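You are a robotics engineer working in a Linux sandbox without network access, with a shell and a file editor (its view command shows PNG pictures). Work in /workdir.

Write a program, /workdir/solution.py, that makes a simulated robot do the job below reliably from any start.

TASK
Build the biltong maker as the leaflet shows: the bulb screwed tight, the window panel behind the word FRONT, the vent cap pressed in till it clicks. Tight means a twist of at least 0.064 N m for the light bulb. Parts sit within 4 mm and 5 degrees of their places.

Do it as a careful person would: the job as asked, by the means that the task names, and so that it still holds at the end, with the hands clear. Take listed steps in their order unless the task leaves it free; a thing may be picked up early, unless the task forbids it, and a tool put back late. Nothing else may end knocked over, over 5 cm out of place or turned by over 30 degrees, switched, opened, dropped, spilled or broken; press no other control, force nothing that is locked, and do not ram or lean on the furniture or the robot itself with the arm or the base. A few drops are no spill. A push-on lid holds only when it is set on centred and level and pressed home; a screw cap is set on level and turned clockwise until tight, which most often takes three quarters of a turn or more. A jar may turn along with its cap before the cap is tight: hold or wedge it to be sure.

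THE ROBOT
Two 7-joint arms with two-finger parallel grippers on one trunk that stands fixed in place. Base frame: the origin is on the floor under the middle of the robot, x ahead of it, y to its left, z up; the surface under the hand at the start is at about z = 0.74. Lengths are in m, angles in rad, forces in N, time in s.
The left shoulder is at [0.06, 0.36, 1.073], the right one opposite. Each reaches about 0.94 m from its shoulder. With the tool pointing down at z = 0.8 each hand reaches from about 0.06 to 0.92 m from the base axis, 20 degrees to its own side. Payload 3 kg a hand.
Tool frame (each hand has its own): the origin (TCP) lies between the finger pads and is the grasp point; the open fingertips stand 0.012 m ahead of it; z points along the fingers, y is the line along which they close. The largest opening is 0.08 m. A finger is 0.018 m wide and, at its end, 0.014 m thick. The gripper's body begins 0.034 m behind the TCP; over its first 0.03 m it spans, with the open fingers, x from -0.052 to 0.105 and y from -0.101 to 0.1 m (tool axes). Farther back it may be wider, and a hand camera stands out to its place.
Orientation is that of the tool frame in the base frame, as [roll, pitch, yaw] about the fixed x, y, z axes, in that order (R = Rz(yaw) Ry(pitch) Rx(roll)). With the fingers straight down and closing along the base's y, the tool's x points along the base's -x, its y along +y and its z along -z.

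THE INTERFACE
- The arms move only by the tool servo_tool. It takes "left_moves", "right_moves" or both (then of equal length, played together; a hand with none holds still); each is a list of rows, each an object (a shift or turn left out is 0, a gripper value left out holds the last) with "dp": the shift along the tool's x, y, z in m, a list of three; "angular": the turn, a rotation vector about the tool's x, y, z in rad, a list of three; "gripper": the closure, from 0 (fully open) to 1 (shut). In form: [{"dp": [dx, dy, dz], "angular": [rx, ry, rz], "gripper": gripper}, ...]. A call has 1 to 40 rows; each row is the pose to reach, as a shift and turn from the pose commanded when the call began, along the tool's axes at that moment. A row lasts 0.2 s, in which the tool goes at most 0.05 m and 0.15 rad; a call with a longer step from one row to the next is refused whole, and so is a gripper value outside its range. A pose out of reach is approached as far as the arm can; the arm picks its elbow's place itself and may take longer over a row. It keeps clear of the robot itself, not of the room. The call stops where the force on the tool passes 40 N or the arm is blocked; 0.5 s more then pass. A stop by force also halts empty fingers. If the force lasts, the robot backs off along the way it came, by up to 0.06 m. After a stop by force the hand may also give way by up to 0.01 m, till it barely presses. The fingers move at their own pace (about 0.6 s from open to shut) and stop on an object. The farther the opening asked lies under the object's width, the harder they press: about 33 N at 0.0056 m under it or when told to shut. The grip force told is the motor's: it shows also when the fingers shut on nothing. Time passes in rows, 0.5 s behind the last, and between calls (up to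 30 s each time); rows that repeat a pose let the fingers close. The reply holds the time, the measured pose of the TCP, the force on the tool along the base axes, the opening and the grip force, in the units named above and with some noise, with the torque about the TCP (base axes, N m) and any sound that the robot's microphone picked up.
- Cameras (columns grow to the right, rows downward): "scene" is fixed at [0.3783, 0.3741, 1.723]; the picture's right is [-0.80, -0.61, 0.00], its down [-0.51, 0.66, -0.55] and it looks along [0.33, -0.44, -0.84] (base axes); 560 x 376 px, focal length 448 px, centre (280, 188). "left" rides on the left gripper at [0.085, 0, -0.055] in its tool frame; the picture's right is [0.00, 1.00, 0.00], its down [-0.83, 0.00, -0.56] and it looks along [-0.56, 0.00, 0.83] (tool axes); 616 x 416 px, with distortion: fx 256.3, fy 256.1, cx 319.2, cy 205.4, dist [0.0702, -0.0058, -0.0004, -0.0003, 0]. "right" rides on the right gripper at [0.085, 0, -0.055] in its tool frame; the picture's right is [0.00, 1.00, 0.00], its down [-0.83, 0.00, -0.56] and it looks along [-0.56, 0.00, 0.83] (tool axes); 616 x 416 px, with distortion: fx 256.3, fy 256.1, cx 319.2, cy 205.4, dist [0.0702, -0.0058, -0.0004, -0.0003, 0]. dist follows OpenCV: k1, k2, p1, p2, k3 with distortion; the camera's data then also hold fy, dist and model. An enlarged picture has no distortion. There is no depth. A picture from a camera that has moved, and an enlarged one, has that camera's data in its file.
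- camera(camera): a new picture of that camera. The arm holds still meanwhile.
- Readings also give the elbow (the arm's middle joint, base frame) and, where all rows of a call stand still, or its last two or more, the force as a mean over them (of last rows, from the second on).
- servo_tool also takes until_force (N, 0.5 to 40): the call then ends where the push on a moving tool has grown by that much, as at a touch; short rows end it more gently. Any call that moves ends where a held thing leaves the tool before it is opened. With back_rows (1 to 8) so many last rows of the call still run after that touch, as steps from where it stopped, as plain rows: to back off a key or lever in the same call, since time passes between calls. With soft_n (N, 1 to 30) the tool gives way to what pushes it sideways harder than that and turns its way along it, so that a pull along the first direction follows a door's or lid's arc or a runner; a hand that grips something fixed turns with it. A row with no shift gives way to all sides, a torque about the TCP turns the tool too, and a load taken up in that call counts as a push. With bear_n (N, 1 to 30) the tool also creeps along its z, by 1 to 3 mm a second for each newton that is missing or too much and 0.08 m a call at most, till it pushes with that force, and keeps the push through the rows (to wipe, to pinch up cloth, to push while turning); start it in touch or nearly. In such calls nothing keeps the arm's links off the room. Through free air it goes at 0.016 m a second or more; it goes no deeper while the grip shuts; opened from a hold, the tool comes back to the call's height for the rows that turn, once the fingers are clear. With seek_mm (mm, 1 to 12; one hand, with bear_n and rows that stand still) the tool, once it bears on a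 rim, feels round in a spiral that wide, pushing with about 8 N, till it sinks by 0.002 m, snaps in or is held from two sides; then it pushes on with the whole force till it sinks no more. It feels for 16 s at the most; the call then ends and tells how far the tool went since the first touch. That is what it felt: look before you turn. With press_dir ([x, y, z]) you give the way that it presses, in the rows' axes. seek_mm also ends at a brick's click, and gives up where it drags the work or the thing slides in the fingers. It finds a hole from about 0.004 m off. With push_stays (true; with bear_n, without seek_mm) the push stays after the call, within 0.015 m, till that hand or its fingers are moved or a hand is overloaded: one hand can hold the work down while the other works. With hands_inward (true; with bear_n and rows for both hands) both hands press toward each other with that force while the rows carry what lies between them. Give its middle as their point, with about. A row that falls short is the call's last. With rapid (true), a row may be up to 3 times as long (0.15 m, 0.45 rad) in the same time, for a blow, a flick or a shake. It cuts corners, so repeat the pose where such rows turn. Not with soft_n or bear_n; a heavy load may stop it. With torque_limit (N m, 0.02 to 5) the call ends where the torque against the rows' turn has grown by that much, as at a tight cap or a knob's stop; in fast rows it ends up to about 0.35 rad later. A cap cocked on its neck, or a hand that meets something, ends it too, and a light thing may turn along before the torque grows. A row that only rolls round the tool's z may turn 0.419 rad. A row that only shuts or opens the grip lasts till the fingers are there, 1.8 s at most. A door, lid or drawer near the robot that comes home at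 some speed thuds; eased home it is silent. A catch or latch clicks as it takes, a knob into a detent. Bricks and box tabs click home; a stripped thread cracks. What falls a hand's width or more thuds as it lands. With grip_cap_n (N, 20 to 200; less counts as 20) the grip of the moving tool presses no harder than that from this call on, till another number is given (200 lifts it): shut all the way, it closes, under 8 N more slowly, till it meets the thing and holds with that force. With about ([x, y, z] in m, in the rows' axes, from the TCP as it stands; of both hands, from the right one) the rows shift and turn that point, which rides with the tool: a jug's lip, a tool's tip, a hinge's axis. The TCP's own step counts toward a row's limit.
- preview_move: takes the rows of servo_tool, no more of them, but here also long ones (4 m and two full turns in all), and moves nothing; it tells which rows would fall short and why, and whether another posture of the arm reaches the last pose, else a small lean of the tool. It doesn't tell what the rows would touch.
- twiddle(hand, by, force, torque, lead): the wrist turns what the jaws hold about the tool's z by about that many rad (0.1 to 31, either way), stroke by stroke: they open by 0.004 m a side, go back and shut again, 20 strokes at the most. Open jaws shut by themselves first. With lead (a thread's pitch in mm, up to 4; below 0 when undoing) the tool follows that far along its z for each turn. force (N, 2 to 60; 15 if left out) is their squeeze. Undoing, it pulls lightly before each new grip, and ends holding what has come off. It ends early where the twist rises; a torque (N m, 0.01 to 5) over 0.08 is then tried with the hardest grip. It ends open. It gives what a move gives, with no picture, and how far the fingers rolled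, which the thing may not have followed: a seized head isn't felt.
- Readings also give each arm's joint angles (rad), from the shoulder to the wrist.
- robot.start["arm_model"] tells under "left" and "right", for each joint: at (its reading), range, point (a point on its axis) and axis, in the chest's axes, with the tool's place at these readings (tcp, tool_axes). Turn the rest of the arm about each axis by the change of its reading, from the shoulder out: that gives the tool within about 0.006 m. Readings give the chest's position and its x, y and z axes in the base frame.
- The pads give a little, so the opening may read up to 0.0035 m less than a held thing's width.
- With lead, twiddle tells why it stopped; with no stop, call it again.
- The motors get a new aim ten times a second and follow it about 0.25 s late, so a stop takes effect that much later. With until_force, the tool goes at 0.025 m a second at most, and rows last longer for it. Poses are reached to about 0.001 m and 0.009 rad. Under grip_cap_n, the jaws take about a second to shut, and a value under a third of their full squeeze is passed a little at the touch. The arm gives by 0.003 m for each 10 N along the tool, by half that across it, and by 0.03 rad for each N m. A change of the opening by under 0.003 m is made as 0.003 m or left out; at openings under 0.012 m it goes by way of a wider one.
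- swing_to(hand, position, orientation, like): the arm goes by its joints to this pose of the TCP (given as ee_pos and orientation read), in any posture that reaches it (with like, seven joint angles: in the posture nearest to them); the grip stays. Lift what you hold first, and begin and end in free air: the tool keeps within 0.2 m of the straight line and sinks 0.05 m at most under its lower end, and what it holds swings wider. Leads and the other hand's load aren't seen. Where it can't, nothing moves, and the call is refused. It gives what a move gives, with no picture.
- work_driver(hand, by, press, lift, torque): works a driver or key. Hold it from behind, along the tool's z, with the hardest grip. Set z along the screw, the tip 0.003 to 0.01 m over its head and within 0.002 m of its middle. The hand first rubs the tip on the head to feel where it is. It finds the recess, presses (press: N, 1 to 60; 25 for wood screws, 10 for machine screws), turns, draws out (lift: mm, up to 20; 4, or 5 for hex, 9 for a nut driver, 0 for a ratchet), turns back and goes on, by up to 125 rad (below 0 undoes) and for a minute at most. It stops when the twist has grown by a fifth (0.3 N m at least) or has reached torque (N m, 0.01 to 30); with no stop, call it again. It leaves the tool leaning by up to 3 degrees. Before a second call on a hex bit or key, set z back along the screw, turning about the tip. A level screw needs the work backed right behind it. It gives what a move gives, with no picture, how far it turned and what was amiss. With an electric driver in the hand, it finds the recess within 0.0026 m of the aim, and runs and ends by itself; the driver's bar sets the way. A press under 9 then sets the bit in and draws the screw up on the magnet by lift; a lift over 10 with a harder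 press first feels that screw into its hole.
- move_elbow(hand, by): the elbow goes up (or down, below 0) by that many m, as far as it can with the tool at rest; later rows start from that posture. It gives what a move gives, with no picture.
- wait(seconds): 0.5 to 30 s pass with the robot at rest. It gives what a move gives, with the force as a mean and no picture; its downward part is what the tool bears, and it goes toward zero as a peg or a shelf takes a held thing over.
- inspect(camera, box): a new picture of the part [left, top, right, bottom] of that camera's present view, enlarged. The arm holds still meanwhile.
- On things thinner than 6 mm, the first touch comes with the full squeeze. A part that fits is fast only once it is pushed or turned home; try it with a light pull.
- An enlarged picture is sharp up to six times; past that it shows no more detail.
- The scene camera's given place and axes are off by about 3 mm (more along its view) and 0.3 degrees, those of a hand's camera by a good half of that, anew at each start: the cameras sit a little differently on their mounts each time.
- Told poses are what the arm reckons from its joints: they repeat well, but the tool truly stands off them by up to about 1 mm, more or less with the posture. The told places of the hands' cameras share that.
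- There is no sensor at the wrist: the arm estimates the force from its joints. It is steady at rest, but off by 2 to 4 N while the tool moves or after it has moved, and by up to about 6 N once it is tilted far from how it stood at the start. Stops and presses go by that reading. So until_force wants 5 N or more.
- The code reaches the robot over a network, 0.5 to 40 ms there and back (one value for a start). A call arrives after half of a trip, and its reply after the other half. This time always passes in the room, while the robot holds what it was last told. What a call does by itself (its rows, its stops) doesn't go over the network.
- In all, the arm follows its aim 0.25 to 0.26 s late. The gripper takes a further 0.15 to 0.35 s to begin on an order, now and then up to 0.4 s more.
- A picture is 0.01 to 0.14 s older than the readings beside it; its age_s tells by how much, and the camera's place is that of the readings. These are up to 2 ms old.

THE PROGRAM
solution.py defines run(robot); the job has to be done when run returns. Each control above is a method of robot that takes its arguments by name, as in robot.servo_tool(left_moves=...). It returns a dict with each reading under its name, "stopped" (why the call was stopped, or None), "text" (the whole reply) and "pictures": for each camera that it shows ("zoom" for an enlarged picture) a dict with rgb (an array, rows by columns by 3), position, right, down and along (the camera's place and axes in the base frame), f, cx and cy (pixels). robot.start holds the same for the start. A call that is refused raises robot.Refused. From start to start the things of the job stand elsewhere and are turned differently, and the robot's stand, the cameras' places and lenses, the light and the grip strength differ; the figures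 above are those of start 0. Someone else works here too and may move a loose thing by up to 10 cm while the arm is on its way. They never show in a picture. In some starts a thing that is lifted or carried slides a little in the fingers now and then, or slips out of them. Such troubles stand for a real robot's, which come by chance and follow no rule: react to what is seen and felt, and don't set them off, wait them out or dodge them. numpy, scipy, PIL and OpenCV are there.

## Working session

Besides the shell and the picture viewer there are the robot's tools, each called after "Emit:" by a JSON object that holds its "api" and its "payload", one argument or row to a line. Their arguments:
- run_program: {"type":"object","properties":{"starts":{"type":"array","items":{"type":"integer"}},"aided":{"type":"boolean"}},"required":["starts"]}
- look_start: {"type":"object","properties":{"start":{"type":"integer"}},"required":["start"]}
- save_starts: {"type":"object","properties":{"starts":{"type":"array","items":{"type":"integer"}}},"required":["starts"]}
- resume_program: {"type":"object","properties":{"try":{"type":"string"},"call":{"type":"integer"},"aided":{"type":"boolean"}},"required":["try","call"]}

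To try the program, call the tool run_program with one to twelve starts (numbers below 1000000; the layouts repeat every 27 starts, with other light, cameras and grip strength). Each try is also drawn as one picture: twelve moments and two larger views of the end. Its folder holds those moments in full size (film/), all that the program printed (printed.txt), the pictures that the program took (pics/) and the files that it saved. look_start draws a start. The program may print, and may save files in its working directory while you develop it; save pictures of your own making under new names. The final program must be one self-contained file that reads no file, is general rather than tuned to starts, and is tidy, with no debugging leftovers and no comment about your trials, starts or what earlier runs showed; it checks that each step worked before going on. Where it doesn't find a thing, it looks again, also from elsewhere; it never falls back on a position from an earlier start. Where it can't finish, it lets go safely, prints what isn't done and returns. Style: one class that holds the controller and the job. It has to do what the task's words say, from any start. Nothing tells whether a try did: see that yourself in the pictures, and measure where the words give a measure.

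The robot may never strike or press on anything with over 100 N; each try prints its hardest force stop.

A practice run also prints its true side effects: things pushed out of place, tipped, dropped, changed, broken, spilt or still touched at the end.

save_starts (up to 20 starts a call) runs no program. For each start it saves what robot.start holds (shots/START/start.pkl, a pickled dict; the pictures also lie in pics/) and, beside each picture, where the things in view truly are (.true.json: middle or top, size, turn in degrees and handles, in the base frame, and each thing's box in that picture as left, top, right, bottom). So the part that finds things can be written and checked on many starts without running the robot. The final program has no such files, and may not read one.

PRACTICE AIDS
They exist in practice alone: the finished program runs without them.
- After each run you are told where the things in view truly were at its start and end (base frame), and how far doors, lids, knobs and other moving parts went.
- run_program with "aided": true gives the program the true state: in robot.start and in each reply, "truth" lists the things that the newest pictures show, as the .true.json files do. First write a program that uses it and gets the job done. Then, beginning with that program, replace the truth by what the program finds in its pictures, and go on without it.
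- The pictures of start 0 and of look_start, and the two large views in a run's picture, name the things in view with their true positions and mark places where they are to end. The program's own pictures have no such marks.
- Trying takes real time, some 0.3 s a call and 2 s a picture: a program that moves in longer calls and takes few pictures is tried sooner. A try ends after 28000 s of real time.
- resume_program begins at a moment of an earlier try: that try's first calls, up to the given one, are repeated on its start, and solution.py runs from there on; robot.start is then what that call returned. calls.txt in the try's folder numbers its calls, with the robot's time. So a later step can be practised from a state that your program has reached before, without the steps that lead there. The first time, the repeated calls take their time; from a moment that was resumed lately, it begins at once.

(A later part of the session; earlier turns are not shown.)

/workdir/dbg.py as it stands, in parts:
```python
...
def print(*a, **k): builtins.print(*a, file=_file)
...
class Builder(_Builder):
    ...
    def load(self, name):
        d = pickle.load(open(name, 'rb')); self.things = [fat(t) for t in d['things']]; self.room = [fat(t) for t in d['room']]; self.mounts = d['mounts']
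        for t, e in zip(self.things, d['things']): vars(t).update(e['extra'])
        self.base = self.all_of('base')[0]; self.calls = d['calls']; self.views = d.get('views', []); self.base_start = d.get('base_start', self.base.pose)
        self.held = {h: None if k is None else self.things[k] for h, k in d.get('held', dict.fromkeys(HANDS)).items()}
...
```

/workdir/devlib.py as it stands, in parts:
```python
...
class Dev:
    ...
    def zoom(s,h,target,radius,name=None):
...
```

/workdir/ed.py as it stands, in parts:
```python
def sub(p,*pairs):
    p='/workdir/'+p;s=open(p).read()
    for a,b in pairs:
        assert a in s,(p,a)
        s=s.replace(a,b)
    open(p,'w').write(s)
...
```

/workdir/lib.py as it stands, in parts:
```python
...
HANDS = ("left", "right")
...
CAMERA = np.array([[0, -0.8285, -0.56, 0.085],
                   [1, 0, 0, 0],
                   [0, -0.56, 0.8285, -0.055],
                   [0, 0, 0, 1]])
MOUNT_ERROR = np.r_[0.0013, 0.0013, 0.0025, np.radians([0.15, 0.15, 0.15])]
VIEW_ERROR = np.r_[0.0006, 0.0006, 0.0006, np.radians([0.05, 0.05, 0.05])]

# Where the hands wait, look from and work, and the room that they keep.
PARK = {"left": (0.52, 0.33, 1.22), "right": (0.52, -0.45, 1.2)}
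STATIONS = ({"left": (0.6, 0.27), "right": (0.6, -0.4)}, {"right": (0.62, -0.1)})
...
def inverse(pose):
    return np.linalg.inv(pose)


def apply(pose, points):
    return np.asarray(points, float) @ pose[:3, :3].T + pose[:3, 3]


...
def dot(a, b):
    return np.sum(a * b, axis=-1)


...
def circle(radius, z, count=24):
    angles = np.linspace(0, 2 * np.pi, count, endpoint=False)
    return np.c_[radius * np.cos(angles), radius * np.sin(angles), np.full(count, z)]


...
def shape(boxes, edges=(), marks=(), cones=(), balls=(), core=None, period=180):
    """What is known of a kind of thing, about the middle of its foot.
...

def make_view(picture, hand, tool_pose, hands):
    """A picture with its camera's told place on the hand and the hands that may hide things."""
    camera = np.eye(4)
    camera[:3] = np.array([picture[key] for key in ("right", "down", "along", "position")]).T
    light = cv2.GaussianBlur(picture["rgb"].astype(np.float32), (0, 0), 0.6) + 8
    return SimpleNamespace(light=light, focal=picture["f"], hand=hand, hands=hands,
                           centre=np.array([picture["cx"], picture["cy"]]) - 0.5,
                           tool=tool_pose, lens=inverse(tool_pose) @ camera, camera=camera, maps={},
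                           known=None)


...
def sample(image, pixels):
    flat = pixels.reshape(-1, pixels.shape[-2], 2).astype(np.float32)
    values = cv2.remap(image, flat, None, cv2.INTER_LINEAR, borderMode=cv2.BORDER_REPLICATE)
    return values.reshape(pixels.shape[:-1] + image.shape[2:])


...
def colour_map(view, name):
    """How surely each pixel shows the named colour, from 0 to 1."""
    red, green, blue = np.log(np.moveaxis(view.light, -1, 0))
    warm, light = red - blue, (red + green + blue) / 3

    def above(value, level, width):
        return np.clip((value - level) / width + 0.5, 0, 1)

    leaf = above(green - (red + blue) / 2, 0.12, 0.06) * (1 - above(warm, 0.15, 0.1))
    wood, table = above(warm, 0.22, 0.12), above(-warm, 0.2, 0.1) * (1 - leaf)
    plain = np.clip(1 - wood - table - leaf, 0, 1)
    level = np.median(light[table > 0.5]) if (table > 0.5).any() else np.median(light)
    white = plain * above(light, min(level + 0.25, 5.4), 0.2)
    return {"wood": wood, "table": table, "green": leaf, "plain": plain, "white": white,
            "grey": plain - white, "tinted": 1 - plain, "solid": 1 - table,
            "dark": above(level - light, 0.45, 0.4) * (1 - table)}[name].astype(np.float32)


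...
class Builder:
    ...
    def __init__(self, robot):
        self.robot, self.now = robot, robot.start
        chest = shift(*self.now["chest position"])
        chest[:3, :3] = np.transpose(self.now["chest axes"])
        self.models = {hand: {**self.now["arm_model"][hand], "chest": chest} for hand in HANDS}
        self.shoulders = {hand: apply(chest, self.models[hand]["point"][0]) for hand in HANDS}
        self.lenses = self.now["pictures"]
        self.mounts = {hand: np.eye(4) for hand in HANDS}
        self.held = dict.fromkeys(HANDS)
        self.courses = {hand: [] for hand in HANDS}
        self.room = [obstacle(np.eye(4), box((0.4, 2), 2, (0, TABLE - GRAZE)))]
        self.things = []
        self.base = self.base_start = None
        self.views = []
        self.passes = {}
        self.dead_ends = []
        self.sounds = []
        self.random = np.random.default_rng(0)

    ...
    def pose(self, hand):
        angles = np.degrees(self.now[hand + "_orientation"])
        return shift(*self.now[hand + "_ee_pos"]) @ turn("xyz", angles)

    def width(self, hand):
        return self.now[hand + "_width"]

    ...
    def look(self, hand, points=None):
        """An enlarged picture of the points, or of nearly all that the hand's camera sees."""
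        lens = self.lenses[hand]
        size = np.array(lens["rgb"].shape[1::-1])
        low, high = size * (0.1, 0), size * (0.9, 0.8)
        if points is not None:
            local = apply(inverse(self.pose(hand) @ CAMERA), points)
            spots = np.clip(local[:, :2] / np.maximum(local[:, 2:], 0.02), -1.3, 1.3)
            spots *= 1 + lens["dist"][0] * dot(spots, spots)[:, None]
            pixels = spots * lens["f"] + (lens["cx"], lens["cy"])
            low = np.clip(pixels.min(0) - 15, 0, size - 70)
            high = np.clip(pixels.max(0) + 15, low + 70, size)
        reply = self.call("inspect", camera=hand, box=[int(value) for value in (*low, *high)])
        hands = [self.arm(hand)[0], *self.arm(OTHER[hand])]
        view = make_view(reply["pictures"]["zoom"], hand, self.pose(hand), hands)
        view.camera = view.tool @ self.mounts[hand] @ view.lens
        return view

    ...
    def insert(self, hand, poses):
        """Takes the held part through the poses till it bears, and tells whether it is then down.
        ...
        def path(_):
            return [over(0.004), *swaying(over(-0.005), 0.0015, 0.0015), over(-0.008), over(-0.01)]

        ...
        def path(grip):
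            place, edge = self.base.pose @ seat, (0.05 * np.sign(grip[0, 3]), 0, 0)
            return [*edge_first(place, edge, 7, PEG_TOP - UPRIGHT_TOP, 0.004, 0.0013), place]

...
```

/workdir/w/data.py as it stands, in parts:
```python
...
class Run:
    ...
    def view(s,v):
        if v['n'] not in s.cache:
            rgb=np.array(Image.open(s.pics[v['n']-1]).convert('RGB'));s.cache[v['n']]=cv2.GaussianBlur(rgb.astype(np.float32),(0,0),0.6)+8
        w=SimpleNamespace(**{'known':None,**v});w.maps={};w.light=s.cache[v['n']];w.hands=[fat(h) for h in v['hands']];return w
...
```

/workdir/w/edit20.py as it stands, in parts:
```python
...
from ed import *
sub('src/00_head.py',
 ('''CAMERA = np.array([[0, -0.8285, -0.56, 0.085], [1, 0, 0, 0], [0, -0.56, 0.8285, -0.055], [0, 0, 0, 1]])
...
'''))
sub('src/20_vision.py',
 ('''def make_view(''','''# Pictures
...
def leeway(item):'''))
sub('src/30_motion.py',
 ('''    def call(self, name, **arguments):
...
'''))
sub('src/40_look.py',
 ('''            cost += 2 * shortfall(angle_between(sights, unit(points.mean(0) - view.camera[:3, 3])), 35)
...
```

Emit:
{"api": "run_program", "payload": {
  "starts": [128,129,130,131,132,133,134,135,136,137,138,139]
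}}

```text
start 128: the program ran to its end; ended at 890 s after 368 calls; force stops 0; side effects: none; picture: runs/046_start128/film.png
truly, at the start (base frame, m): back panel middle [0.753, 0.391, 0.866], turned -5.0 degrees; window panel middle [0.744, 0.287, 0.866], turned -5.0 degrees; gauze panel middle [0.749, 0.345, 0.865], turned -5.0 degrees; gauze panel middle [0.74, 0.241, 0.865], turned -5.0 degrees; drip pan middle [0.556, -0.364, 0.749], turned -79.0 degrees; hanging rod middle [0.491, -0.021, 0.76], turned -81.0 degrees; hanging rod middle [0.525, -0.016, 0.76], turned -81.0 degrees; hanging rod middle [0.56, -0.01, 0.76], turned -81.0 degrees; vented lid middle [0.753, -0.295, 0.758], turned -84.0 degrees; light bulb middle [0.544, 0.232, 0.78], turned -113.0 degrees; vent cap middle [0.584, -0.198, 0.752], turned -108.0 degrees; grooved base middle [0.695, -0.02, 0.804], turned -90.0 degrees; bulb stand middle [0.544, 0.232, 0.752], turned -113.0 degrees; leaflet middle [0.979, -0.246, 0.873], turned -92.0 degrees; rod rest middle [0.525, -0.016, 0.75], turned -81.0 degrees
truly, at the end (base frame, m): back panel middle [0.761, -0.021, 0.869], turned -90.0 degrees; window panel middle [0.626, -0.02, 0.869], turned -90.0 degrees; gauze panel middle [0.695, 0.083, 0.87], turned 180.0 degrees; gauze panel middle [0.694, -0.122, 0.869], turned 0.0 degrees; drip pan middle [0.694, -0.018, 0.867], turned 90.0 degrees; hanging rod middle [0.659, -0.02, 0.971], turned -90.0 degrees; hanging rod middle [0.695, -0.021, 0.971], turned -90.0 degrees; hanging rod middle [0.729, -0.021, 0.971], turned 90.0 degrees; vented lid middle [0.693, -0.02, 0.995], turned -90.0 degrees; light bulb middle [0.694, -0.02, 0.815], turned -111.0 degrees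; vent cap middle [0.693, -0.02, 1.015], turned -109.0 degrees
The biltong maker is built.

start 129: the program ran to its end; ended at 254 s after 139 calls; force stops 0; side effects: none; picture: runs/046_start129/film.png
truly, at the start (base frame, m): back panel middle [0.794, 0.354, 0.866], turned 7.0 degrees; window panel middle [0.806, 0.251, 0.866], turned 7.0 degrees; gauze panel middle [0.799, 0.308, 0.865], turned 7.0 degrees; gauze panel middle [0.812, 0.205, 0.865], turned 7.0 degrees; drip pan middle [0.592, -0.321, 0.749], turned -80.0 degrees; hanging rod middle [0.541, -0.004, 0.76], turned -87.0 degrees; hanging rod middle [0.503, -0.182, 0.746], turned 90.0 degrees; hanging rod middle [0.611, 0.0, 0.76], turned -87.0 degrees; vented lid middle [0.776, -0.357, 0.758], turned 97.0 degrees; light bulb middle [0.571, 0.211, 0.78], turned -88.0 degrees; vent cap middle [0.614, -0.166, 0.752], turned -80.0 degrees; bulb stand middle [0.571, 0.211, 0.752], turned -88.0 degrees; rod rest middle [0.576, -0.002, 0.75], turned -87.0 degrees; grooved base middle [0.745, -0.02, 0.804], turned -90.0 degrees; panel holder middle [0.804, 0.273, 0.758], turned -83.0 degrees
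truly, at the end (base frame, m): back panel middle [0.794, 0.354, 0.866], turned 7.0 degrees; window panel middle [0.806, 0.251, 0.866], turned 7.0 degrees; gauze panel middle [0.799, 0.308, 0.865], turned 7.0 degrees; gauze panel middle [0.812, 0.205, 0.865], turned 7.0 degrees; drip pan middle [0.592, -0.321, 0.749], turned -80.0 degrees; hanging rod middle [0.541, -0.004, 0.76], turned -87.0 degrees; hanging rod middle [0.503, -0.182, 0.746], turned 90.0 degrees; hanging rod middle [0.611, 0.0, 0.76], turned -87.0 degrees; vented lid middle [0.776, -0.357, 0.758], turned 97.0 degrees; light bulb middle [0.571, 0.211, 0.78], turned -88.0 degrees; vent cap middle [0.614, -0.166, 0.752], turned -80.0 degrees
Trouble: no cap is to be seen.
Trouble: no cap is to be seen.
Trouble: no cap is to be seen.
Trouble: no cap is to be seen.
Trouble: no cap is to be seen.
Not done: set the bulb in, screw the bulb tight, lay the drip pan on, stand the back panel in, stand the window panel in, stand a gauze panel in, stand a gauze panel in, hang a rod, hang a rod, hang a rod, put the lid on, set the vent cap in, press the vent cap till it clicks.

start 130: the program ran to its end; ended at 932 s after 380 calls; force stops 0; side effects: none; picture: runs/046_start130/film.png
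truly, at the start (base frame, m): back panel middle [0.731, 0.429, 0.866], turned -8.0 degrees; window panel middle [0.716, 0.326, 0.866], turned -8.0 degrees; gauze panel middle [0.724, 0.384, 0.865], turned -8.0 degrees; gauze panel middle [0.71, 0.281, 0.865], turned -8.0 degrees; drip pan middle [0.538, -0.351, 0.749], turned -83.0 degrees; hanging rod middle [0.496, 0.031, 0.76], turned -84.0 degrees; hanging rod middle [0.531, 0.034, 0.76], turned -84.0 degrees; hanging rod middle [0.566, 0.038, 0.76], turned -84.0 degrees; vented lid middle [0.744, -0.243, 0.758], turned 1.0 degrees; light bulb middle [0.549, 0.192, 0.78], turned -90.0 degrees; vent cap middle [0.507, -0.144, 0.752], turned -79.0 degrees; bulb stand middle [0.549, 0.192, 0.752], turned -90.0 degrees; rod rest middle [0.531, 0.034, 0.75], turned -84.0 degrees; grooved base middle [0.695, 0.03, 0.804], turned -90.0 degrees
truly, at the end (base frame, m): back panel middle [0.762, 0.03, 0.869], turned -90.0 degrees; window panel middle [0.627, 0.029, 0.869], turned -90.0 degrees; gauze panel middle [0.695, 0.132, 0.87], turned 180.0 degrees; gauze panel middle [0.694, -0.072, 0.869], turned 0.0 degrees; drip pan middle [0.695, 0.032, 0.867], turned 90.0 degrees; hanging rod middle [0.659, 0.032, 0.971], turned -90.0 degrees; hanging rod middle [0.695, 0.032, 0.971], turned 90.0 degrees; hanging rod middle [0.729, 0.029, 0.971], turned 90.0 degrees; vented lid middle [0.694, 0.03, 0.995], turned 90.0 degrees; light bulb middle [0.694, 0.03, 0.815], turned -89.0 degrees; vent cap middle [0.694, 0.03, 1.015], turned -78.0 degrees
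The biltong maker is built.

start 131: the program ran to its end; ended at 941 s after 393 calls; force stops 0; side effects: none; picture: runs/046_start131/film.png
truly, at the start (base frame, m): back panel middle [0.767, 0.32, 0.866], turned -8.0 degrees; window panel middle [0.753, 0.217, 0.866], turned -8.0 degrees; gauze panel middle [0.761, 0.274, 0.865], turned -8.0 degrees; gauze panel middle [0.746, 0.171, 0.865], turned -8.0 degrees; drip pan middle [0.591, -0.36, 0.749], turned -74.0 degrees; hanging rod middle [0.532, -0.008, 0.76], turned -87.0 degrees; hanging rod middle [0.567, -0.006, 0.76], turned -87.0 degrees; hanging rod middle [0.602, -0.004, 0.76], turned -87.0 degrees; vented lid middle [0.79, -0.439, 0.758], turned -80.0 degrees; light bulb middle [0.552, 0.193, 0.78], turned -80.0 degrees; vent cap middle [0.655, -0.194, 0.752], turned -102.0 degrees; panel holder middle [0.756, 0.239, 0.758], turned -98.0 degrees; bulb stand middle [0.552, 0.193, 0.752], turned -80.0 degrees; rod rest middle [0.566, -0.006, 0.75], turned -87.0 degrees; grooved base middle [0.745, -0.02, 0.804], turned -90.0 degrees
truly, at the end (base frame, m): back panel middle [0.812, -0.019, 0.869], turned -90.0 degrees; window panel middle [0.677, -0.02, 0.869], turned -90.0 degrees; gauze panel middle [0.745, 0.082, 0.869], turned -180.0 degrees; gauze panel middle [0.745, -0.122, 0.869], turned 0.0 degrees; drip pan middle [0.744, -0.02, 0.867], turned -90.0 degrees; hanging rod middle [0.71, -0.02, 0.971], turned -90.0 degrees; hanging rod middle [0.744, -0.02, 0.971], turned -90.0 degrees; hanging rod middle [0.779, -0.02, 0.971], turned -90.0 degrees; vented lid middle [0.745, -0.019, 0.995], turned -90.0 degrees; light bulb middle [0.744, -0.02, 0.815],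 turned -76.0 degrees; vent cap middle [0.745, -0.019, 1.015], turned -102.0 degrees
The biltong maker is built.

start 132: the program ran to its end; ended at 907 s after 378 calls; force stops 0; side effects: none; picture: runs/046_start132/film.png
truly, at the start (base frame, m): back panel middle [0.74, 0.211, 0.866], turned -3.0 degrees; window panel middle [0.735, 0.107, 0.866], turned -3.0 degrees; gauze panel middle [0.738, 0.165, 0.865], turned -3.0 degrees; gauze panel middle [0.733, 0.061, 0.865], turned -3.0 degrees; drip pan middle [0.566, -0.547, 0.749], turned 94.0 degrees; hanging rod middle [0.481, -0.139, 0.76], turned -85.0 degrees; hanging rod middle [0.516, -0.136, 0.76], turned -85.0 degrees; hanging rod middle [0.551, -0.133, 0.76], turned -85.0 degrees; vented lid middle [0.726, -0.389, 0.758], turned -90.0 degrees; light bulb middle [0.522, 0.089, 0.78], turned -108.0 degrees; vent cap middle [0.531, -0.359, 0.752], turned 73.0 degrees; bulb stand middle [0.522, 0.089, 0.752], turned -108.0 degrees; panel holder middle [0.737, 0.13, 0.758], turned -93.0 degrees; rod rest middle [0.515, -0.136, 0.75], turned -85.0 degrees; grooved base middle [0.695, -0.12, 0.804], turned -90.0 degrees
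truly, at the end (base frame, m): back panel middle [0.763, -0.12, 0.869], turned -90.0 degrees; window panel middle [0.627, -0.12, 0.869], turned -90.0 degrees; gauze panel middle [0.695, -0.018, 0.869], turned -180.0 degrees; gauze panel middle [0.696, -0.222, 0.869], turned 0.0 degrees; drip pan middle [0.695, -0.119, 0.867], turned 90.0 degrees; hanging rod middle [0.695, -0.12, 0.971], turned -90.0 degrees; hanging rod middle [0.731, -0.121, 0.971], turned -90.0 degrees; vented lid middle [0.696, -0.121, 0.995], turned -90.0 degrees; light bulb middle [0.695, -0.12, 0.815], turned -107.0 degrees; vent cap middle [0.696, -0.121, 1.015], turned 74.0 degrees
The biltong maker is built.

start 133: the program ran to its end; ended at 891 s after 367 calls; force stops 0; side effects: none; picture: runs/046_start133/film.png
truly, at the start (base frame, m): back panel middle [0.719, 0.334, 0.866], turned 10.0 degrees; window panel middle [0.737, 0.231, 0.866], turned 10.0 degrees; gauze panel middle [0.727, 0.288, 0.865], turned 10.0 degrees; gauze panel middle [0.744, 0.186, 0.865], turned 10.0 degrees; drip pan middle [0.585, -0.336, 0.749], turned -87.0 degrees; hanging rod middle [0.546, -0.018, 0.76], turned -89.0 degrees; hanging rod middle [0.581, -0.017, 0.76], turned -89.0 degrees; hanging rod middle [0.616, -0.016, 0.76], turned -89.0 degrees; vented lid middle [0.788, -0.344, 0.758], turned 64.0 degrees; light bulb middle [0.54, 0.128, 0.78], turned -97.0 degrees; vent cap middle [0.573, -0.168, 0.752], turned -105.0 degrees; bulb stand middle [0.54, 0.128, 0.752], turned -97.0 degrees; panel holder middle [0.733, 0.254, 0.758], turned -80.0 degrees; rod rest middle [0.58, -0.017, 0.75], turned -89.0 degrees; grooved base middle [0.745, -0.02, 0.804],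 turned -90.0 degrees
truly, at the end (base frame, m): back panel middle [0.813, -0.019, 0.869], turned -90.0 degrees; window panel middle [0.677, -0.021, 0.869], turned -90.0 degrees; gauze panel middle [0.746, 0.082, 0.869], turned -180.0 degrees; gauze panel middle [0.745, -0.122, 0.869], turned 0.0 degrees; drip pan middle [0.744, -0.018, 0.867], turned -90.0 degrees; hanging rod middle [0.71, -0.022, 0.971], turned -90.0 degrees; hanging rod middle [0.746, -0.021, 0.971], turned -90.0 degrees; hanging rod middle [0.78, -0.021, 0.971], turned -90.0 degrees; vented lid middle [0.745, -0.019, 0.995], turned 90.0 degrees; light bulb middle [0.745, -0.02, 0.815], turned -96.0 degrees; vent cap middle [0.745, -0.019, 1.015], turned -106.0 degrees
The biltong maker is built.

start 134: the program ran to its end; ended at 955 s after 401 calls; force stops 0; side effects: none; picture: runs/046_start134/film.png
truly, at the start (base frame, m): back panel middle [0.838, 0.216, 0.866], turned -7.0 degrees; window panel middle [0.825, 0.113, 0.866], turned -7.0 degrees; gauze panel middle [0.832, 0.17, 0.865], turned -7.0 degrees; gauze panel middle [0.82, 0.067, 0.865], turned -7.0 degrees; drip pan middle [0.607, -0.464, 0.749], turned -20.0 degrees; hanging rod middle [0.53, -0.11, 0.76], turned -89.0 degrees; hanging rod middle [0.565, -0.109, 0.76], turned -89.0 degrees; hanging rod middle [0.6, -0.108, 0.76], turned -89.0 degrees; vented lid middle [0.824, -0.447, 0.758], turned -89.0 degrees; light bulb middle [0.589, 0.107, 0.78], turned -72.0 degrees; vent cap middle [0.632, -0.329, 0.752], turned -88.0 degrees; bulb stand middle [0.589, 0.107, 0.752], turned -72.0 degrees; rod rest middle [0.564, -0.109, 0.75], turned -89.0 degrees; panel holder middle [0.828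, 0.135, 0.758], turned -97.0 degrees; grooved base middle [0.745, -0.12, 0.804], turned -90.0 degrees
truly, at the end (base frame, m): back panel middle [0.812, -0.119, 0.869], turned -90.0 degrees; window panel middle [0.677, -0.12, 0.869], turned -90.0 degrees; gauze panel middle [0.744, -0.017, 0.87], turned -180.0 degrees; gauze panel middle [0.745, -0.222, 0.869], turned 0.0 degrees; drip pan middle [0.744, -0.119, 0.867], turned -90.0 degrees; hanging rod middle [0.709, -0.119, 0.971], turned -90.0 degrees; hanging rod middle [0.745, -0.119, 0.971], turned -90.0 degrees; hanging rod middle [0.78, -0.118, 0.971], turned -90.0 degrees; vented lid middle [0.744, -0.119, 0.995], turned -90.0 degrees; light bulb middle [0.744, -0.12, 0.815], turned -72.0 degrees; vent cap middle [0.744, -0.119, 1.015], turned -87.0 degrees
The biltong maker is built.

start 135: the program ran to its end; ended at 948 s after 395 calls; force stops 0; side effects: none; picture: runs/046_start135/film.png
truly, at the start (base frame, m): back panel middle [0.799, 0.269, 0.866], turned -7.0 degrees; window panel middle [0.787, 0.166, 0.866], turned -7.0 degrees; gauze panel middle [0.794, 0.223, 0.865], turned -7.0 degrees; gauze panel middle [0.782, 0.12, 0.865], turned -7.0 degrees; drip pan middle [0.536, -0.468, 0.749], turned -83.0 degrees; hanging rod middle [0.489, -0.103, 0.76], turned -97.0 degrees; hanging rod middle [0.523, -0.107, 0.76], turned -97.0 degrees; hanging rod middle [0.558, -0.112, 0.76], turned -97.0 degrees; vented lid middle [0.708, -0.428, 0.758], turned -87.0 degrees; light bulb middle [0.594, 0.094, 0.78], turned -79.0 degrees; vent cap middle [0.551, -0.305, 0.752], turned -87.0 degrees; bulb stand middle [0.594, 0.094, 0.752], turned -79.0 degrees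; rod rest middle [0.523, -0.107, 0.75], turned -97.0 degrees; panel holder middle [0.79, 0.188, 0.758], turned -97.0 degrees; grooved base middle [0.695, -0.12, 0.804], turned -90.0 degrees
truly, at the end (base frame, m): back panel middle [0.762, -0.12, 0.869], turned -90.0 degrees; window panel middle [0.627, -0.12, 0.869], turned -90.0 degrees; gauze panel middle [0.695, -0.018, 0.869], turned 180.0 degrees; gauze panel middle [0.695, -0.222, 0.869], turned 0.0 degrees; drip pan middle [0.695, -0.12, 0.867], turned 90.0 degrees; hanging rod middle [0.66, -0.121, 0.971], turned -90.0 degrees; hanging rod middle [0.695, -0.121, 0.971], turned -90.0 degrees; hanging rod middle [0.729, -0.119, 0.971], turned -90.0 degrees; vented lid middle [0.693, -0.119, 0.995], turned -90.0 degrees; light bulb middle [0.695, -0.12, 0.815], turned -77.0 degrees; vent cap middle [0.693, -0.119, 1.015], turned -87.0 degrees
The biltong maker is built.

start 136: the program ran to its end; ended at 916 s after 393 calls; force stops 0; side effects: none; picture: runs/046_start136/film.png
truly, at the start (base frame, m): back panel middle [0.765, 0.362, 0.866], turned -2.0 degrees; window panel middle [0.762, 0.258, 0.866], turned -2.0 degrees; gauze panel middle [0.764, 0.316, 0.865], turned -2.0 degrees; gauze panel middle [0.76, 0.212, 0.865], turned -2.0 degrees; drip pan middle [0.582, -0.277, 0.749], turned -98.0 degrees; hanging rod middle [0.536, 0.043, 0.76], turned -98.0 degrees; hanging rod middle [0.571, 0.039, 0.76], turned -98.0 degrees; hanging rod middle [0.605, 0.034, 0.76], turned -98.0 degrees; vented lid middle [0.779, -0.286, 0.758], turned -91.0 degrees; light bulb middle [0.566, 0.241, 0.78], turned -103.0 degrees; vent cap middle [0.565, -0.12, 0.752], turned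 -70.0 degrees; rod rest middle [0.57, 0.039, 0.75], turned -98.0 degrees
truly, at the end (base frame, m): back panel middle [0.81, 0.029, 0.869], turned -91.0 degrees; window panel middle [0.675, 0.032, 0.869], turned -91.0 degrees; gauze panel middle [0.745, 0.133, 0.87], turned 179.0 degrees; gauze panel middle [0.739, -0.071, 0.869], turned -1.0 degrees; drip pan middle [0.741, 0.031, 0.867], turned -91.0 degrees; hanging rod middle [0.707, 0.031, 0.971], turned -91.0 degrees; hanging rod middle [0.742, 0.031, 0.971], turned -91.0 degrees; hanging rod middle [0.777, 0.03, 0.971], turned -91.0 degrees; vented lid middle [0.741, 0.031, 0.995], turned -91.0 degrees; light bulb middle [0.742, 0.03, 0.815], turned -103.0 degrees; vent cap middle [0.741, 0.031, 1.015], turned -6.0 degrees
Trouble: the cap slipped out of the fingers.
The biltong maker is built.

start 137: the program ran to its end; ended at 1003 s after 412 calls; force stops 0; side effects: none; picture: runs/046_start137/film.png
truly, at the start (base frame, m): back panel middle [0.723, 0.276, 0.866], turned -16.0 degrees; window panel middle [0.695, 0.176, 0.866], turned -16.0 degrees; gauze panel middle [0.711, 0.232, 0.865], turned -16.0 degrees; gauze panel middle [0.682, 0.132, 0.865], turned -16.0 degrees; drip pan middle [0.534, -0.435, 0.749], turned -95.0 degrees; hanging rod middle [0.506, -0.106, 0.76], turned -86.0 degrees; hanging rod middle [0.541, -0.104, 0.76], turned -86.0 degrees; hanging rod middle [0.576, -0.101, 0.76], turned -86.0 degrees; vented lid middle [0.718, -0.45, 0.758], turned -100.0 degrees; light bulb middle [0.492, 0.042, 0.78], turned -106.0 degrees; vent cap middle [0.552, -0.275, 0.752], turned -112.0 degrees; bulb stand middle [0.492, 0.042, 0.752], turned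 -106.0 degrees; rod rest middle [0.54, -0.104, 0.75], turned -86.0 degrees; panel holder middle [0.701, 0.198, 0.758], turned -106.0 degrees; grooved base middle [0.695, -0.12, 0.804], turned -90.0 degrees
truly, at the end (base frame, m): back panel middle [0.762, -0.12, 0.869], turned -90.0 degrees; window panel middle [0.627, -0.12, 0.869], turned -90.0 degrees; gauze panel middle [0.696, -0.018, 0.87], turned 180.0 degrees; gauze panel middle [0.695, -0.222, 0.869], turned 0.0 degrees; drip pan middle [0.694, -0.119, 0.867], turned 89.0 degrees; hanging rod middle [0.696, -0.12, 0.971], turned -90.0 degrees; hanging rod middle [0.661, -0.121, 0.971], turned -91.0 degrees; hanging rod middle [0.731, -0.12, 0.971], turned -90.0 degrees; vented lid middle [0.694, -0.119, 0.995], turned -90.0 degrees; light bulb middle [0.695, -0.12, 0.815], turned -105.0 degrees; vent cap middle [0.694, -0.119, 1.015], turned -113.0 degrees
The biltong maker is built.

start 138: the program ran to its end; ended at 84 s after 70 calls; force stops 0; side effects: none; picture: runs/046_start138/film.png
truly, at the start (base frame, m): back panel middle [0.645, 0.294, 0.866], turned 19.0 degrees; window panel middle [0.678, 0.195, 0.866], turned 19.0 degrees; gauze panel middle [0.66, 0.25, 0.865], turned 19.0 degrees; gauze panel middle [0.693, 0.151, 0.865], turned 19.0 degrees; drip pan middle [0.541, -0.42, 0.749], turned -99.0 degrees; hanging rod middle [0.482, -0.115, 0.76], turned -89.0 degrees; hanging rod middle [0.517, -0.114, 0.76], turned -89.0 degrees; hanging rod middle [0.552, -0.114, 0.76], turned -89.0 degrees; vented lid middle [0.767, -0.49, 0.758], turned -97.0 degrees; light bulb middle [0.48, 0.084, 0.78], turned -93.0 degrees; vent cap middle [0.503, -0.267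, 0.752], turned -95.0 degrees; bulb stand middle [0.48, 0.084, 0.752], turned -93.0 degrees; rod rest middle [0.517, -0.114, 0.75], turned -89.0 degrees; panel holder middle [0.671, 0.217, 0.758], turned -71.0 degrees; grooved base middle [0.695, -0.12, 0.804], turned -90.0 degrees
truly, at the end (base frame, m): back panel middle [0.645, 0.294, 0.866], turned 19.0 degrees; window panel middle [0.678, 0.195, 0.866], turned 19.0 degrees; gauze panel middle [0.66, 0.25, 0.865], turned 19.0 degrees; gauze panel middle [0.693, 0.151, 0.865], turned 19.0 degrees; drip pan middle [0.541, -0.42, 0.749], turned -99.0 degrees; hanging rod middle [0.482, -0.115, 0.76], turned -89.0 degrees; hanging rod middle [0.517, -0.114, 0.76], turned -89.0 degrees; hanging rod middle [0.552, -0.114, 0.76], turned -89.0 degrees; vented lid middle [0.767, -0.49, 0.758], turned -97.0 degrees; light bulb middle [0.48, 0.084, 0.78], turned -93.0 degrees; vent cap middle [0.503, -0.267, 0.752], turned -95.0 degrees
Trouble: no base is to be seen.
Trouble: no lid is to be seen.
Trouble: no lid is to be seen.
Trouble: no lid is to be seen.
Trouble: no lid is to be seen.
Not done: set the bulb in, screw the bulb tight, lay the drip pan on, stand the back panel in, stand the window panel in, stand a gauze panel in, stand a gauze panel in, hang a rod, hang a rod, hang a rod, put the lid on, set the vent cap in, press the vent cap till it clicks.

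start 139: the program ran to its end; ended at 989 s after 409 calls; force stops 0; side effects: none; picture: runs/046_start139/film.png
truly, at the start (base frame, m): back panel middle [0.615, 0.344, 0.866], turned 15.0 degrees; window panel middle [0.643, 0.243, 0.866], turned 15.0 degrees; gauze panel middle [0.628, 0.299, 0.865], turned 15.0 degrees; gauze panel middle [0.655, 0.199, 0.865], turned 15.0 degrees; drip pan middle [0.518, -0.372, 0.749], turned -84.0 degrees; hanging rod middle [0.48, -0.073, 0.76], turned -94.0 degrees; hanging rod middle [0.514, -0.076, 0.76], turned -94.0 degrees; hanging rod middle [0.59, -0.013, 0.746], turned -89.0 degrees; vented lid middle [0.722, -0.36, 0.758], turned 77.0 degrees; light bulb middle [0.525, 0.092, 0.78], turned -85.0 degrees; vent cap middle [0.493, -0.223, 0.752], turned -84.0 degrees; bulb stand middle [0.525, 0.092, 0.752], turned -85.0 degrees; panel holder middle [0.637, 0.265, 0.758], turned -75.0 degrees; rod rest middle [0.514, -0.076, 0.75], turned -94.0 degrees; grooved base middle [0.695, -0.07, 0.804], turned -90.0 degrees
truly, at the end (base frame, m): back panel middle [0.783, -0.072, 0.869], turned 89.0 degrees; window panel middle [0.648, -0.07, 0.869], turned -90.0 degrees; gauze panel middle [0.717, 0.032, 0.869], turned 180.0 degrees; gauze panel middle [0.716, -0.173, 0.87], turned -1.0 degrees; drip pan middle [0.717, -0.07, 0.867], turned 90.0 degrees; hanging rod middle [0.682, -0.068, 0.971], turned -90.0 degrees; hanging rod middle [0.716, -0.069, 0.971], turned -91.0 degrees; hanging rod middle [0.751, -0.072, 0.971], turned -90.0 degrees; vented lid middle [0.716, -0.07, 0.995], turned 90.0 degrees; light bulb middle [0.715, -0.071, 0.815], turned -86.0 degrees; vent cap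 middle [0.716, -0.07, 1.015], turned -84.0 degrees
Trouble: the pan is not where it was seen.
The biltong maker is built.
```

```bash
cd /workdir && ls runs/046_start138/pics | head -8; python3 -c "
import cv2,numpy as np,glob
rows=[]
for s in (129,138,128):
    f=sorted(glob.glob(f'runs/046_start{s}/pics/*zoom*.png'))[:3]
    ims=[cv2.imread(p) for p in f];print(ims[0].shape,[i.reshape(-1,3).mean(0).round() for i in ims])
    rows.append(np.hstack([cv2.resize(i,(480,324)) for i in ims]))
cv2.imwrite('w/a.png',np.vstack(rows))"; cat w/data.py; cat w/col.py | head -30
```

```text
000_left.json
000_left.png
000_right.json
000_right.png
000_scene.json
000_scene.png
005_zoom.json
005_zoom.png
(417, 616, 3) [array([121., 116., 114.]), array([138., 129., 116.]), array([144., 134., 120.])]
(417, 616, 3) [array([113., 111., 110.]), array([152., 133., 112.]), array([149., 131., 111.])]
(417, 616, 3) [array([120., 118., 117.]), array([140., 137., 136.]), array([151., 146., 142.])]
"all logged fits of a run, with their pictures"
import sys,pickle,glob,json,re
sys.path.insert(0,'/workdir')
from off import *
import viz
from PIL import Image
P=builtins.print
class Run:
    def __init__(s,name):
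        s.dir='/workdir/runs/'+name;s.name=name;s.pics=sorted(glob.glob(s.dir+'/pics/*zoom.png'));s.cache={}
        s.log=open(s.dir+'/log.txt').read().split('\n');s.call={}
        for l in s.log:
            m=re.match(r'\s*\[(\d+)\] fit(\d+) ',l)
            if m: s.call[int(m[2])]=int(m[1])
        s.truth=[]
        for l in open(s.dir+'/truth.txt'):
            m=re.match(r'\[(\d+)\] (.*) (\[.*\]) yaw (\S+) tilt (\S+)',l);s.truth.append((int(m[1]),m[2],np.array(eval(m[3])),float(m[4]),float(m[5])))
    def view(s,v):
        if v['n'] not in s.cache:
            rgb=np.array(Image.open(s.pics[v['n']-1]).convert('RGB'));s.cache[v['n']]=cv2.GaussianBlur(rgb.astype(np.float32),(0,0),0.6)+8
        w=SimpleNamespace(**{'known':None,**v});w.maps={};w.light=s.cache[v['n']];w.hands=[fat(h) for h in v['hands']];return w
    def fit(s,n):
        d=pickle.load(open(f'{s.dir}/fits/{n:03d}.pkl','rb'))
        return [s.view(v) for v in d['views']],[(fat(i),g) for i,g in d['loose']],[fat(o) for o in d['fixed']],d['mounts']
    def true(s,name,call):
        return [t for t in s.truth if t[1]==name and t[0]<=call][-1]
RUNS=sorted(d.split('/')[-1] for d in glob.glob('/workdir/runs/0[3-9]*_start*') if d.split('/')[-1]>'031' and (os.path.exists(d+'/s0.pkl') or os.path.exists(d+'/fail1.pkl')) and os.path.exists(d+'/fits/001.pkl'))
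import pickle,numpy as np,cv2
def proj(p,X):
    d=np.array(X)-p['position'];z=d@p['along']
    return int(p['cx']+p['f']*(d@p['right'])/z),int(p['cy']+p['f']*(d@p['down'])/z)
for s in (27,28,31,33,34,36):
    d=pickle.load(open(f'runs/009_start{s}/overview.pkl','rb'))
    tr={t['name']:t for t in d['truth']}
    for i in (2,3):
        p=d['pics'][i];L=np.log(cv2.GaussianBlur(p['rgb'].astype('f4'),(0,0),1.2)+8)
        warm=L[...,0]-L[...,2];gr=L[...,1]-(L[...,0]+L[...,2])/2;br=L.mean(2)
        out=f"{s} {p['hand'][0]} "
        m=warm<-0.3;out+=f"table {np.median(warm[m]):.2f},{np.median(gr[m]):.2f},{np.median(br[m]):.2f} "
        m=warm>0.3;out+=f"wood {np.median(warm[m]):.2f},{np.median(gr[m]):.2f},{np.median(br[m]):.2f} "
        for n,dz in(('light bulb',.015),('vent cap',.012),('drip pan',-.005),('back panel',.08)):
            if n in tr:
                u,v=proj(p,np.array(tr[n]['centre'])+[0,0,dz])
                if 0<u<616 and 0<v<416: out+=f"{n.split()[0]} {warm[v,u]:.2f},{gr[v,u]:.2f},{br[v,u]:.2f} "
        print(out)
import json,glob
for s in range(27):
    d=pickle.load(open(f'shots/{s}/start.pkl','rb'))
    o=f"{s} "
    for c in('scene','right'):
        L=np.log(cv2.GaussianBlur(d['pictures'][c]['rgb'].astype('f4'),(0,0),1.2)+8)
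        warm=L[...,0]-L[...,2];br=L.mean(2)
        m=warm<-0.25;o+=f"| {c} table {np.median(warm[m]):.2f},{np.median(br[m]):.2f} "
        m=warm>0.35;o+=f"wood {np.median(warm[m]):.2f},{np.median(br[m]):.2f} "
    print(o,np.round(d['pictures']['scene']['position'],2),np.round(d['left_ee_pos'],2),np.round(d['right_ee_pos'],2))
```

View /workdir/w/a.png

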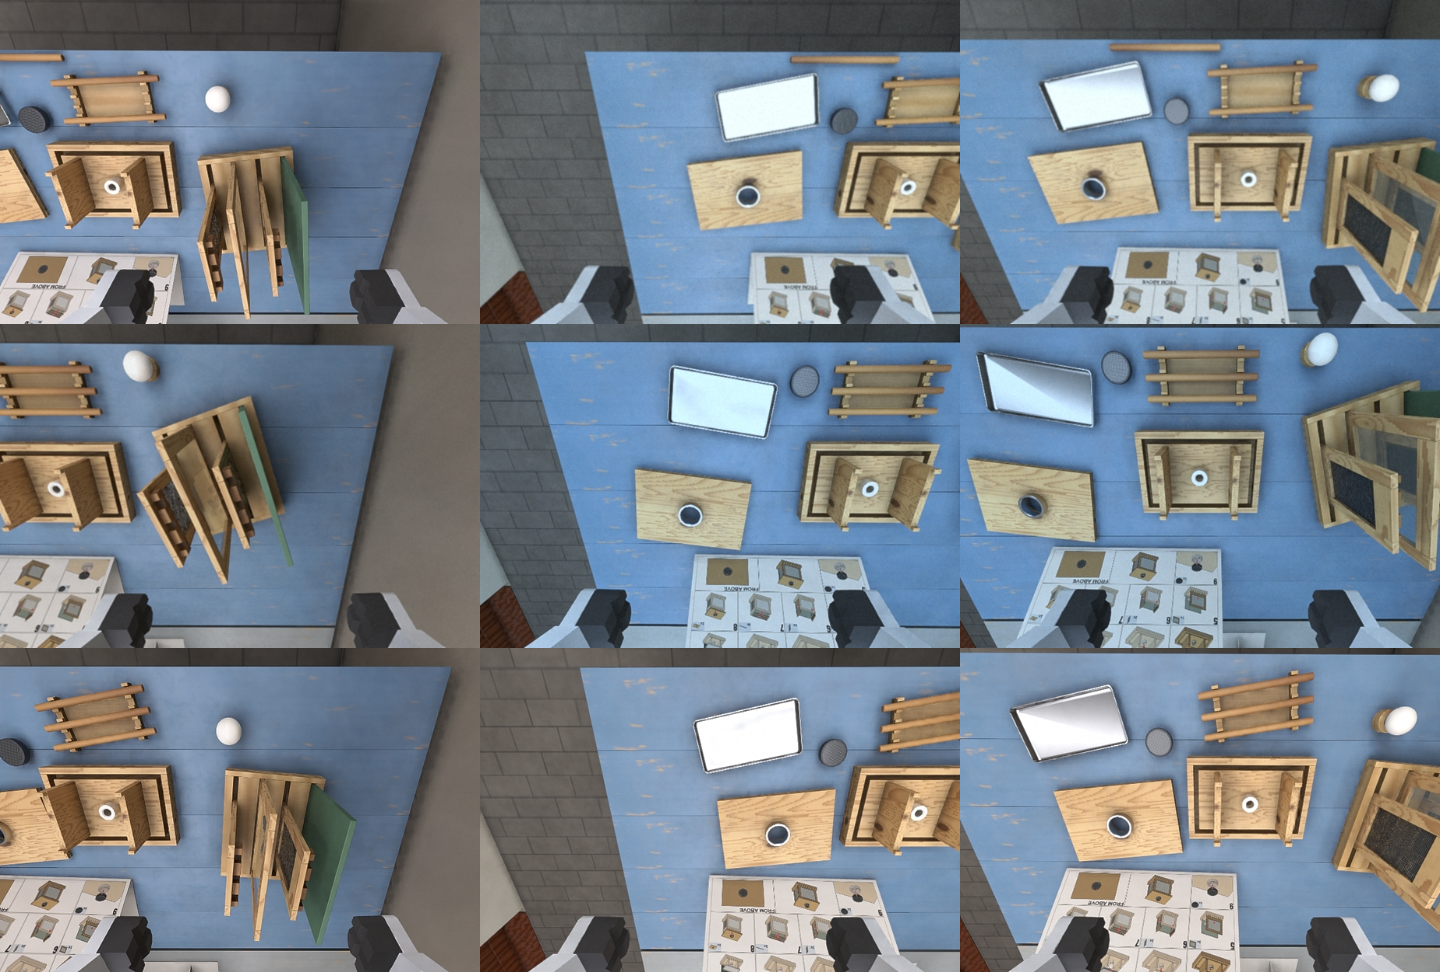

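```bash
cd /workdir && cat runs/046_start138/pics/005_zoom.json | head -c 600; echo; cat > w/f1.py <<'EOF'
import glob,cv2,numpy as np,re
seen={}
for d in sorted(glob.glob('/workdir/runs/0[3-9]*_start*')):
    f=sorted(glob.glob(d+'/pics/*zoom.png'))
    if len(f)>=3 and int(f[0].split('/')[-1][:3])<12: seen[int(d.split('start')[1])]=f[:3]
out=[]
for s,f in sorted(seen.items()):
    for k,p in enumerate(f):
        im=cv2.imread(p)[...,::-1]
        if im.shape[:2]!=(417,616): continue
        L=np.log(cv2.GaussianBlur(im.astype('f4'),(0,0),1)+8)
        warm=L[...,0]-L[...,2];gr=L[...,1]-(L[...,0]+L[...,2])/2;br=L.mean(2)
        t=warm<np.percentile(warm,40);w=warm>np.median(warm[t])+0.75
        fing=np.zeros_like(t);fing[395:415,105:135]=1;fing[395:415,505:535]=1
        out.append((s,k,*[np.median(v[m]) for m in (t,w,fing) for v in (warm,gr,br)]))
a=np.array(out);np.set_printoptions(precision=2,suppress=True,linewidth=200)
print(len(seen),'cols: table w,g,b wood w,g,b finger w,g,b')
print(np.nanpercentile(a[:,2:],[0,5,25,50,75,95,100],axis=0))
print('wood-table',np.nanpercentile(a[:,5]-a[:,2],[0,5,50,95,100]),'finger-table',np.percentile(a[:,8]-a[:,2],[0,5,50,95,100]),'g',np.percentile(a[:,9]-a[:,3],[0,5,50,95,100]))
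print(a[np.argsort(a[:,2])][:8]);print(a[np.argsort(a[:,2])][-6:]);print(a[np.isin(a[:,0],(128,129,138))])
EOF
python3 w/f1.py
```

```text
{"position": [0.5223, 0.2695, 1.2954], "right": [-0.0036, 1.0, -0.0017], "down": [0.898, 0.004, 0.4401], "along": [0.44, 0.0, -0.898], "f": 331.7, "cx": 320.8, "cy": 255.5, "age_s": 0.021}
88 cols: table w,g,b wood w,g,b finger w,g,b
[[-0.61 -0.03  4.78  0.25  0.02  4.59 -0.28 -0.04  4.34]
 [-0.45 -0.02  4.85  0.39  0.03  4.68 -0.12 -0.03  4.86]
 [-0.4  -0.01  4.94  0.44  0.04  4.82 -0.08 -0.02  5.1 ]
 [-0.37 -0.    5.01  0.47  0.04  4.89 -0.05 -0.02  5.19]
 [-0.33  0.    5.08  0.51  0.05  4.95 -0.02 -0.01  5.25]
 [-0.29  0.02  5.17  0.57  0.06  5.02  0.03 -0.    5.34]
 [-0.25  0.05  5.28  0.59  0.09  5.09  0.08  0.03  5.44]]
wood-table [0.82 0.83 0.84 0.86 0.9 ] finger-table [0.28 0.29 0.32 0.34 0.34] g [-0.02 -0.02 -0.01 -0.01 -0.01]
[[138.     2.    -0.61   0.03   4.92   0.25   0.07   4.87  -0.28   0.01   5.15]
 [138.     1.    -0.59   0.03   5.02   0.25   0.07   4.87  -0.27   0.01   5.09]
 [120.     0.    -0.58   0.05   4.94   0.25   0.09   4.87  -0.25   0.03   5.21]
 [129.     2.    -0.51   0.03   5.02   0.33   0.06   4.99  -0.18   0.01   5.2 ]
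 [105.     0.    -0.5    0.02   5.02   0.35   0.06   4.82  -0.17   0.     5.28]
 [ 58.     2.    -0.49   0.01   5.07   0.35   0.05   5.07  -0.16  -0.01   5.31]
 [129.     1.    -0.48   0.02   5.07   0.35   0.06   4.93  -0.17   0.01   5.11]
 [ 82.     0.    -0.47  -0.01   4.86   0.37   0.03   4.86  -0.13  -0.03   5.17]]
[[ 64.     1.    -0.26   0.     5.07   0.58   0.05   4.88   0.04  -0.01   5.15]
 [ 56.     0.    -0.25  -0.03   4.94   0.59   0.02   4.72   0.08  -0.04   5.15]
 [125.     1.    -0.25  -0.02   5.05   0.58   0.03   4.83   0.04  -0.03   5.17]
 [ 70.     1.    -0.25  -0.02   5.04   0.59   0.04   4.8    0.04  -0.03   5.1 ]
 [117.     1.    -0.25  -0.02   5.06   0.58   0.03   4.85   0.05  -0.03   5.09]
 [ 64.     0.    -0.25  -0.     5.02   0.59   0.05   4.79   0.05  -0.01   5.33]]
[[128.     0.    -0.34  -0.01   4.91   0.5    0.04   4.84  -0.02  -0.02   5.15]
 [128.     1.    -0.33  -0.     5.1    0.51   0.05   4.89  -0.03  -0.01   5.12]
 [128.     2.    -0.37   0.01   5.07   0.48   0.05   5.    -0.04  -0.01   5.25]
 [129.     0.    -0.37  -0.01   4.9    0.47   0.04   4.85  -0.04  -0.02   5.21]
 [129.     1.    -0.48   0.02   5.07   0.35   0.06   4.93  -0.17   0.01   5.11]
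 [129.     2.    -0.51   0.03   5.02   0.33   0.06   4.99  -0.18   0.01   5.2 ]
 [138.     0.    -0.36   0.     4.83   0.51   0.05   4.62  -0.04  -0.01   5.11]
 [138.     1.    -0.59   0.03   5.02   0.25   0.07   4.87  -0.27   0.01   5.09]
 [138.     2.    -0.61   0.03   4.92   0.25   0.07   4.87  -0.28   0.01   5.15]]
```

```bash
cd /workdir && cat > w/edit21.py <<'EOF'
import sys; sys.path.insert(0,'/workdir')
from ed import *
sub('src/20_vision.py',
 ('''def make_view(picture, hand, tool_pose, hands):
    """A picture with its camera's told place on the hand and the hands that may hide things."""
''','''def lens_pixels(picture, points):
    """Where points given in the tool's frame lie in a whole picture from that hand's camera."""
    local = apply(inverse(CAMERA), points)
    spots = np.clip(local[:, :2] / np.maximum(local[:, 2:], 0.02), -1.3, 1.3)
    spots *= 1 + picture["dist"][0] * dot(spots, spots)[:, None]
    return spots * picture["f"] + (picture["cx"], picture["cy"])


def white_balance(picture, width):
    """The gains that take a camera's colour cast out, going by the grey fingers in its picture."""
    backs = product([0.0105], width / 2 + np.linspace(0.016, 0.023, 6), np.linspace(-0.03, -0.018, 9))
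    points = np.array(list(backs))
    pixels = lens_pixels(picture, np.vstack([points, points * (1, -1, 1)]))
    tone = sample(picture["rgb"].astype(np.float32), pixels).mean(0) + BLACK
    return tone.max() / tone


def make_view(picture, gains, hand, tool_pose, hands):
    """A picture with its camera's told place on the hand and the hands that may hide things."""
'''),
 ('''(0, 0), 0.6) + 8
    return SimpleNamespace(light=light, focal=picture["f"], hand=hand, hands=hands,
''','''(0, 0), 0.6) + BLACK
    return SimpleNamespace(light=light, gains=gains, focal=picture["f"], hand=hand, hands=hands,
'''),
 ('''    red, green, blue = np.log(np.moveaxis(view.light, -1, 0))
    warm, light = red - blue, (red + green + blue) / 3
''','''    red, green, blue = np.log(np.moveaxis(np.minimum(view.light * view.gains, WHITE), -1, 0))
    warm, light = red - blue, np.log(view.light).mean(-1)
'''))
sub('src/00_head.py',('''VIEW_ERROR =''','''BLACK, WHITE = 8, 263
VIEW_ERROR ='''))
sub('src/00_head.py',('''BLACK, WHITE = 8, 263
''',''),('''
# Where the hands wait''','''BLACK, WHITE = 8, 263  # Pixel values are raised a little, so that their ratios stay finite.

# Where the hands wait'''))
sub('src/30_motion.py',('''        self.mounts = {''','''        self.gains = {hand: white_balance(self.lenses[hand], self.width(hand)) for hand in HANDS}
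        self.mounts = {'''))
sub('src/40_look.py',
 ('''        lens = self.lenses[hand]
        size = np.array(lens["rgb"].shape[1::-1])
''','''        size = np.array(self.lenses[hand]["rgb"].shape[1::-1])
'''),
 ('''            local = apply(inverse(self.pose(hand) @ CAMERA), points)
            spots = np.clip(local[:, :2] / np.maximum(local[:, 2:], 0.02), -1.3, 1.3)
            spots *= 1 + lens["dist"][0] * dot(spots, spots)[:, None]
            pixels = spots * lens["f"] + (lens["cx"], lens["cy"])
''','''            pixels = lens_pixels(self.lenses[hand], apply(inverse(self.pose(hand)), points))
'''),
 ('''["zoom"], hand, self.pose''','''["zoom"], self.gains[hand], hand, self.pose'''))
EOF
python3 w/edit21.py && ./build.sh && cat > w/f2.py <<'EOF'
import sys;sys.path.insert(0,'/workdir')
from lib import *
import lib,glob,json
def pic(p): return {**json.load(open(p[:-4]+'.json')),'rgb':np.ascontiguousarray(cv2.imread(p)[...,::-1])}
seen={}
for d in sorted(glob.glob('/workdir/runs/0[3-9]*_start*')):
    f=sorted(glob.glob(d+'/pics/*zoom.png'))
    if len(f)>=3 and int(f[0].split('/')[-1][:3])<12 and os.path.exists(d+'/pics/000_left.png') if (os:=__import__('os')) else 0: seen[int(d.split('start')[1])]=(d,f)
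if __name__=='__main__':
    out=[];ims=[]
    for s,(d,f) in sorted(seen.items()):
        for k,h in ((0,'left'),(1,'right')):
            p=pic(f'{d}/pics/000_{h}.png');g=white_balance(p,0.08);z=pic(f[k])
            L=np.log((cv2.GaussianBlur(z['rgb'].astype('f4'),(0,0),1)+8)*g)
            warm=L[...,0]-L[...,2];gr=L[...,1]-(L[...,0]+L[...,2])/2
            t=warm<np.percentile(warm,40);w=warm>np.median(warm[t])+0.75
            out.append((s,k,*[np.median(v[m]) for m in (t,w) for v in (warm,gr)]))
            if s in (128,138):
                im=p['rgb'].copy();pts=np.array(list(product([0.0105],0.04+np.linspace(0.016,0.023,6),np.linspace(-0.03,-0.018,9))))
                for u,v in lens_pixels(p,np.vstack([pts,pts*(1,-1,1)])): cv2.circle(im,(int(u),int(v)),1,(255,0,0),-1)
                ims.append(im[200:,:,::-1])
    a=np.array(out);np.set_printoptions(precision=3,suppress=True);print(len(seen));print(np.percentile(a[:,2:],[0,5,50,95,100],axis=0))
    cv2.imwrite('/workdir/w/a.png',np.vstack([np.hstack(ims[:2]),np.hstack(ims[2:])]))
EOF
python3 w/f2.py
```

```text
88
[[-0.396  0.002  0.442  0.048]
 [-0.362  0.005  0.475  0.051]
 [-0.336  0.01   0.511  0.055]
 [-0.299  0.014  0.542  0.061]
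 [-0.288  0.017  0.591  0.064]]
```

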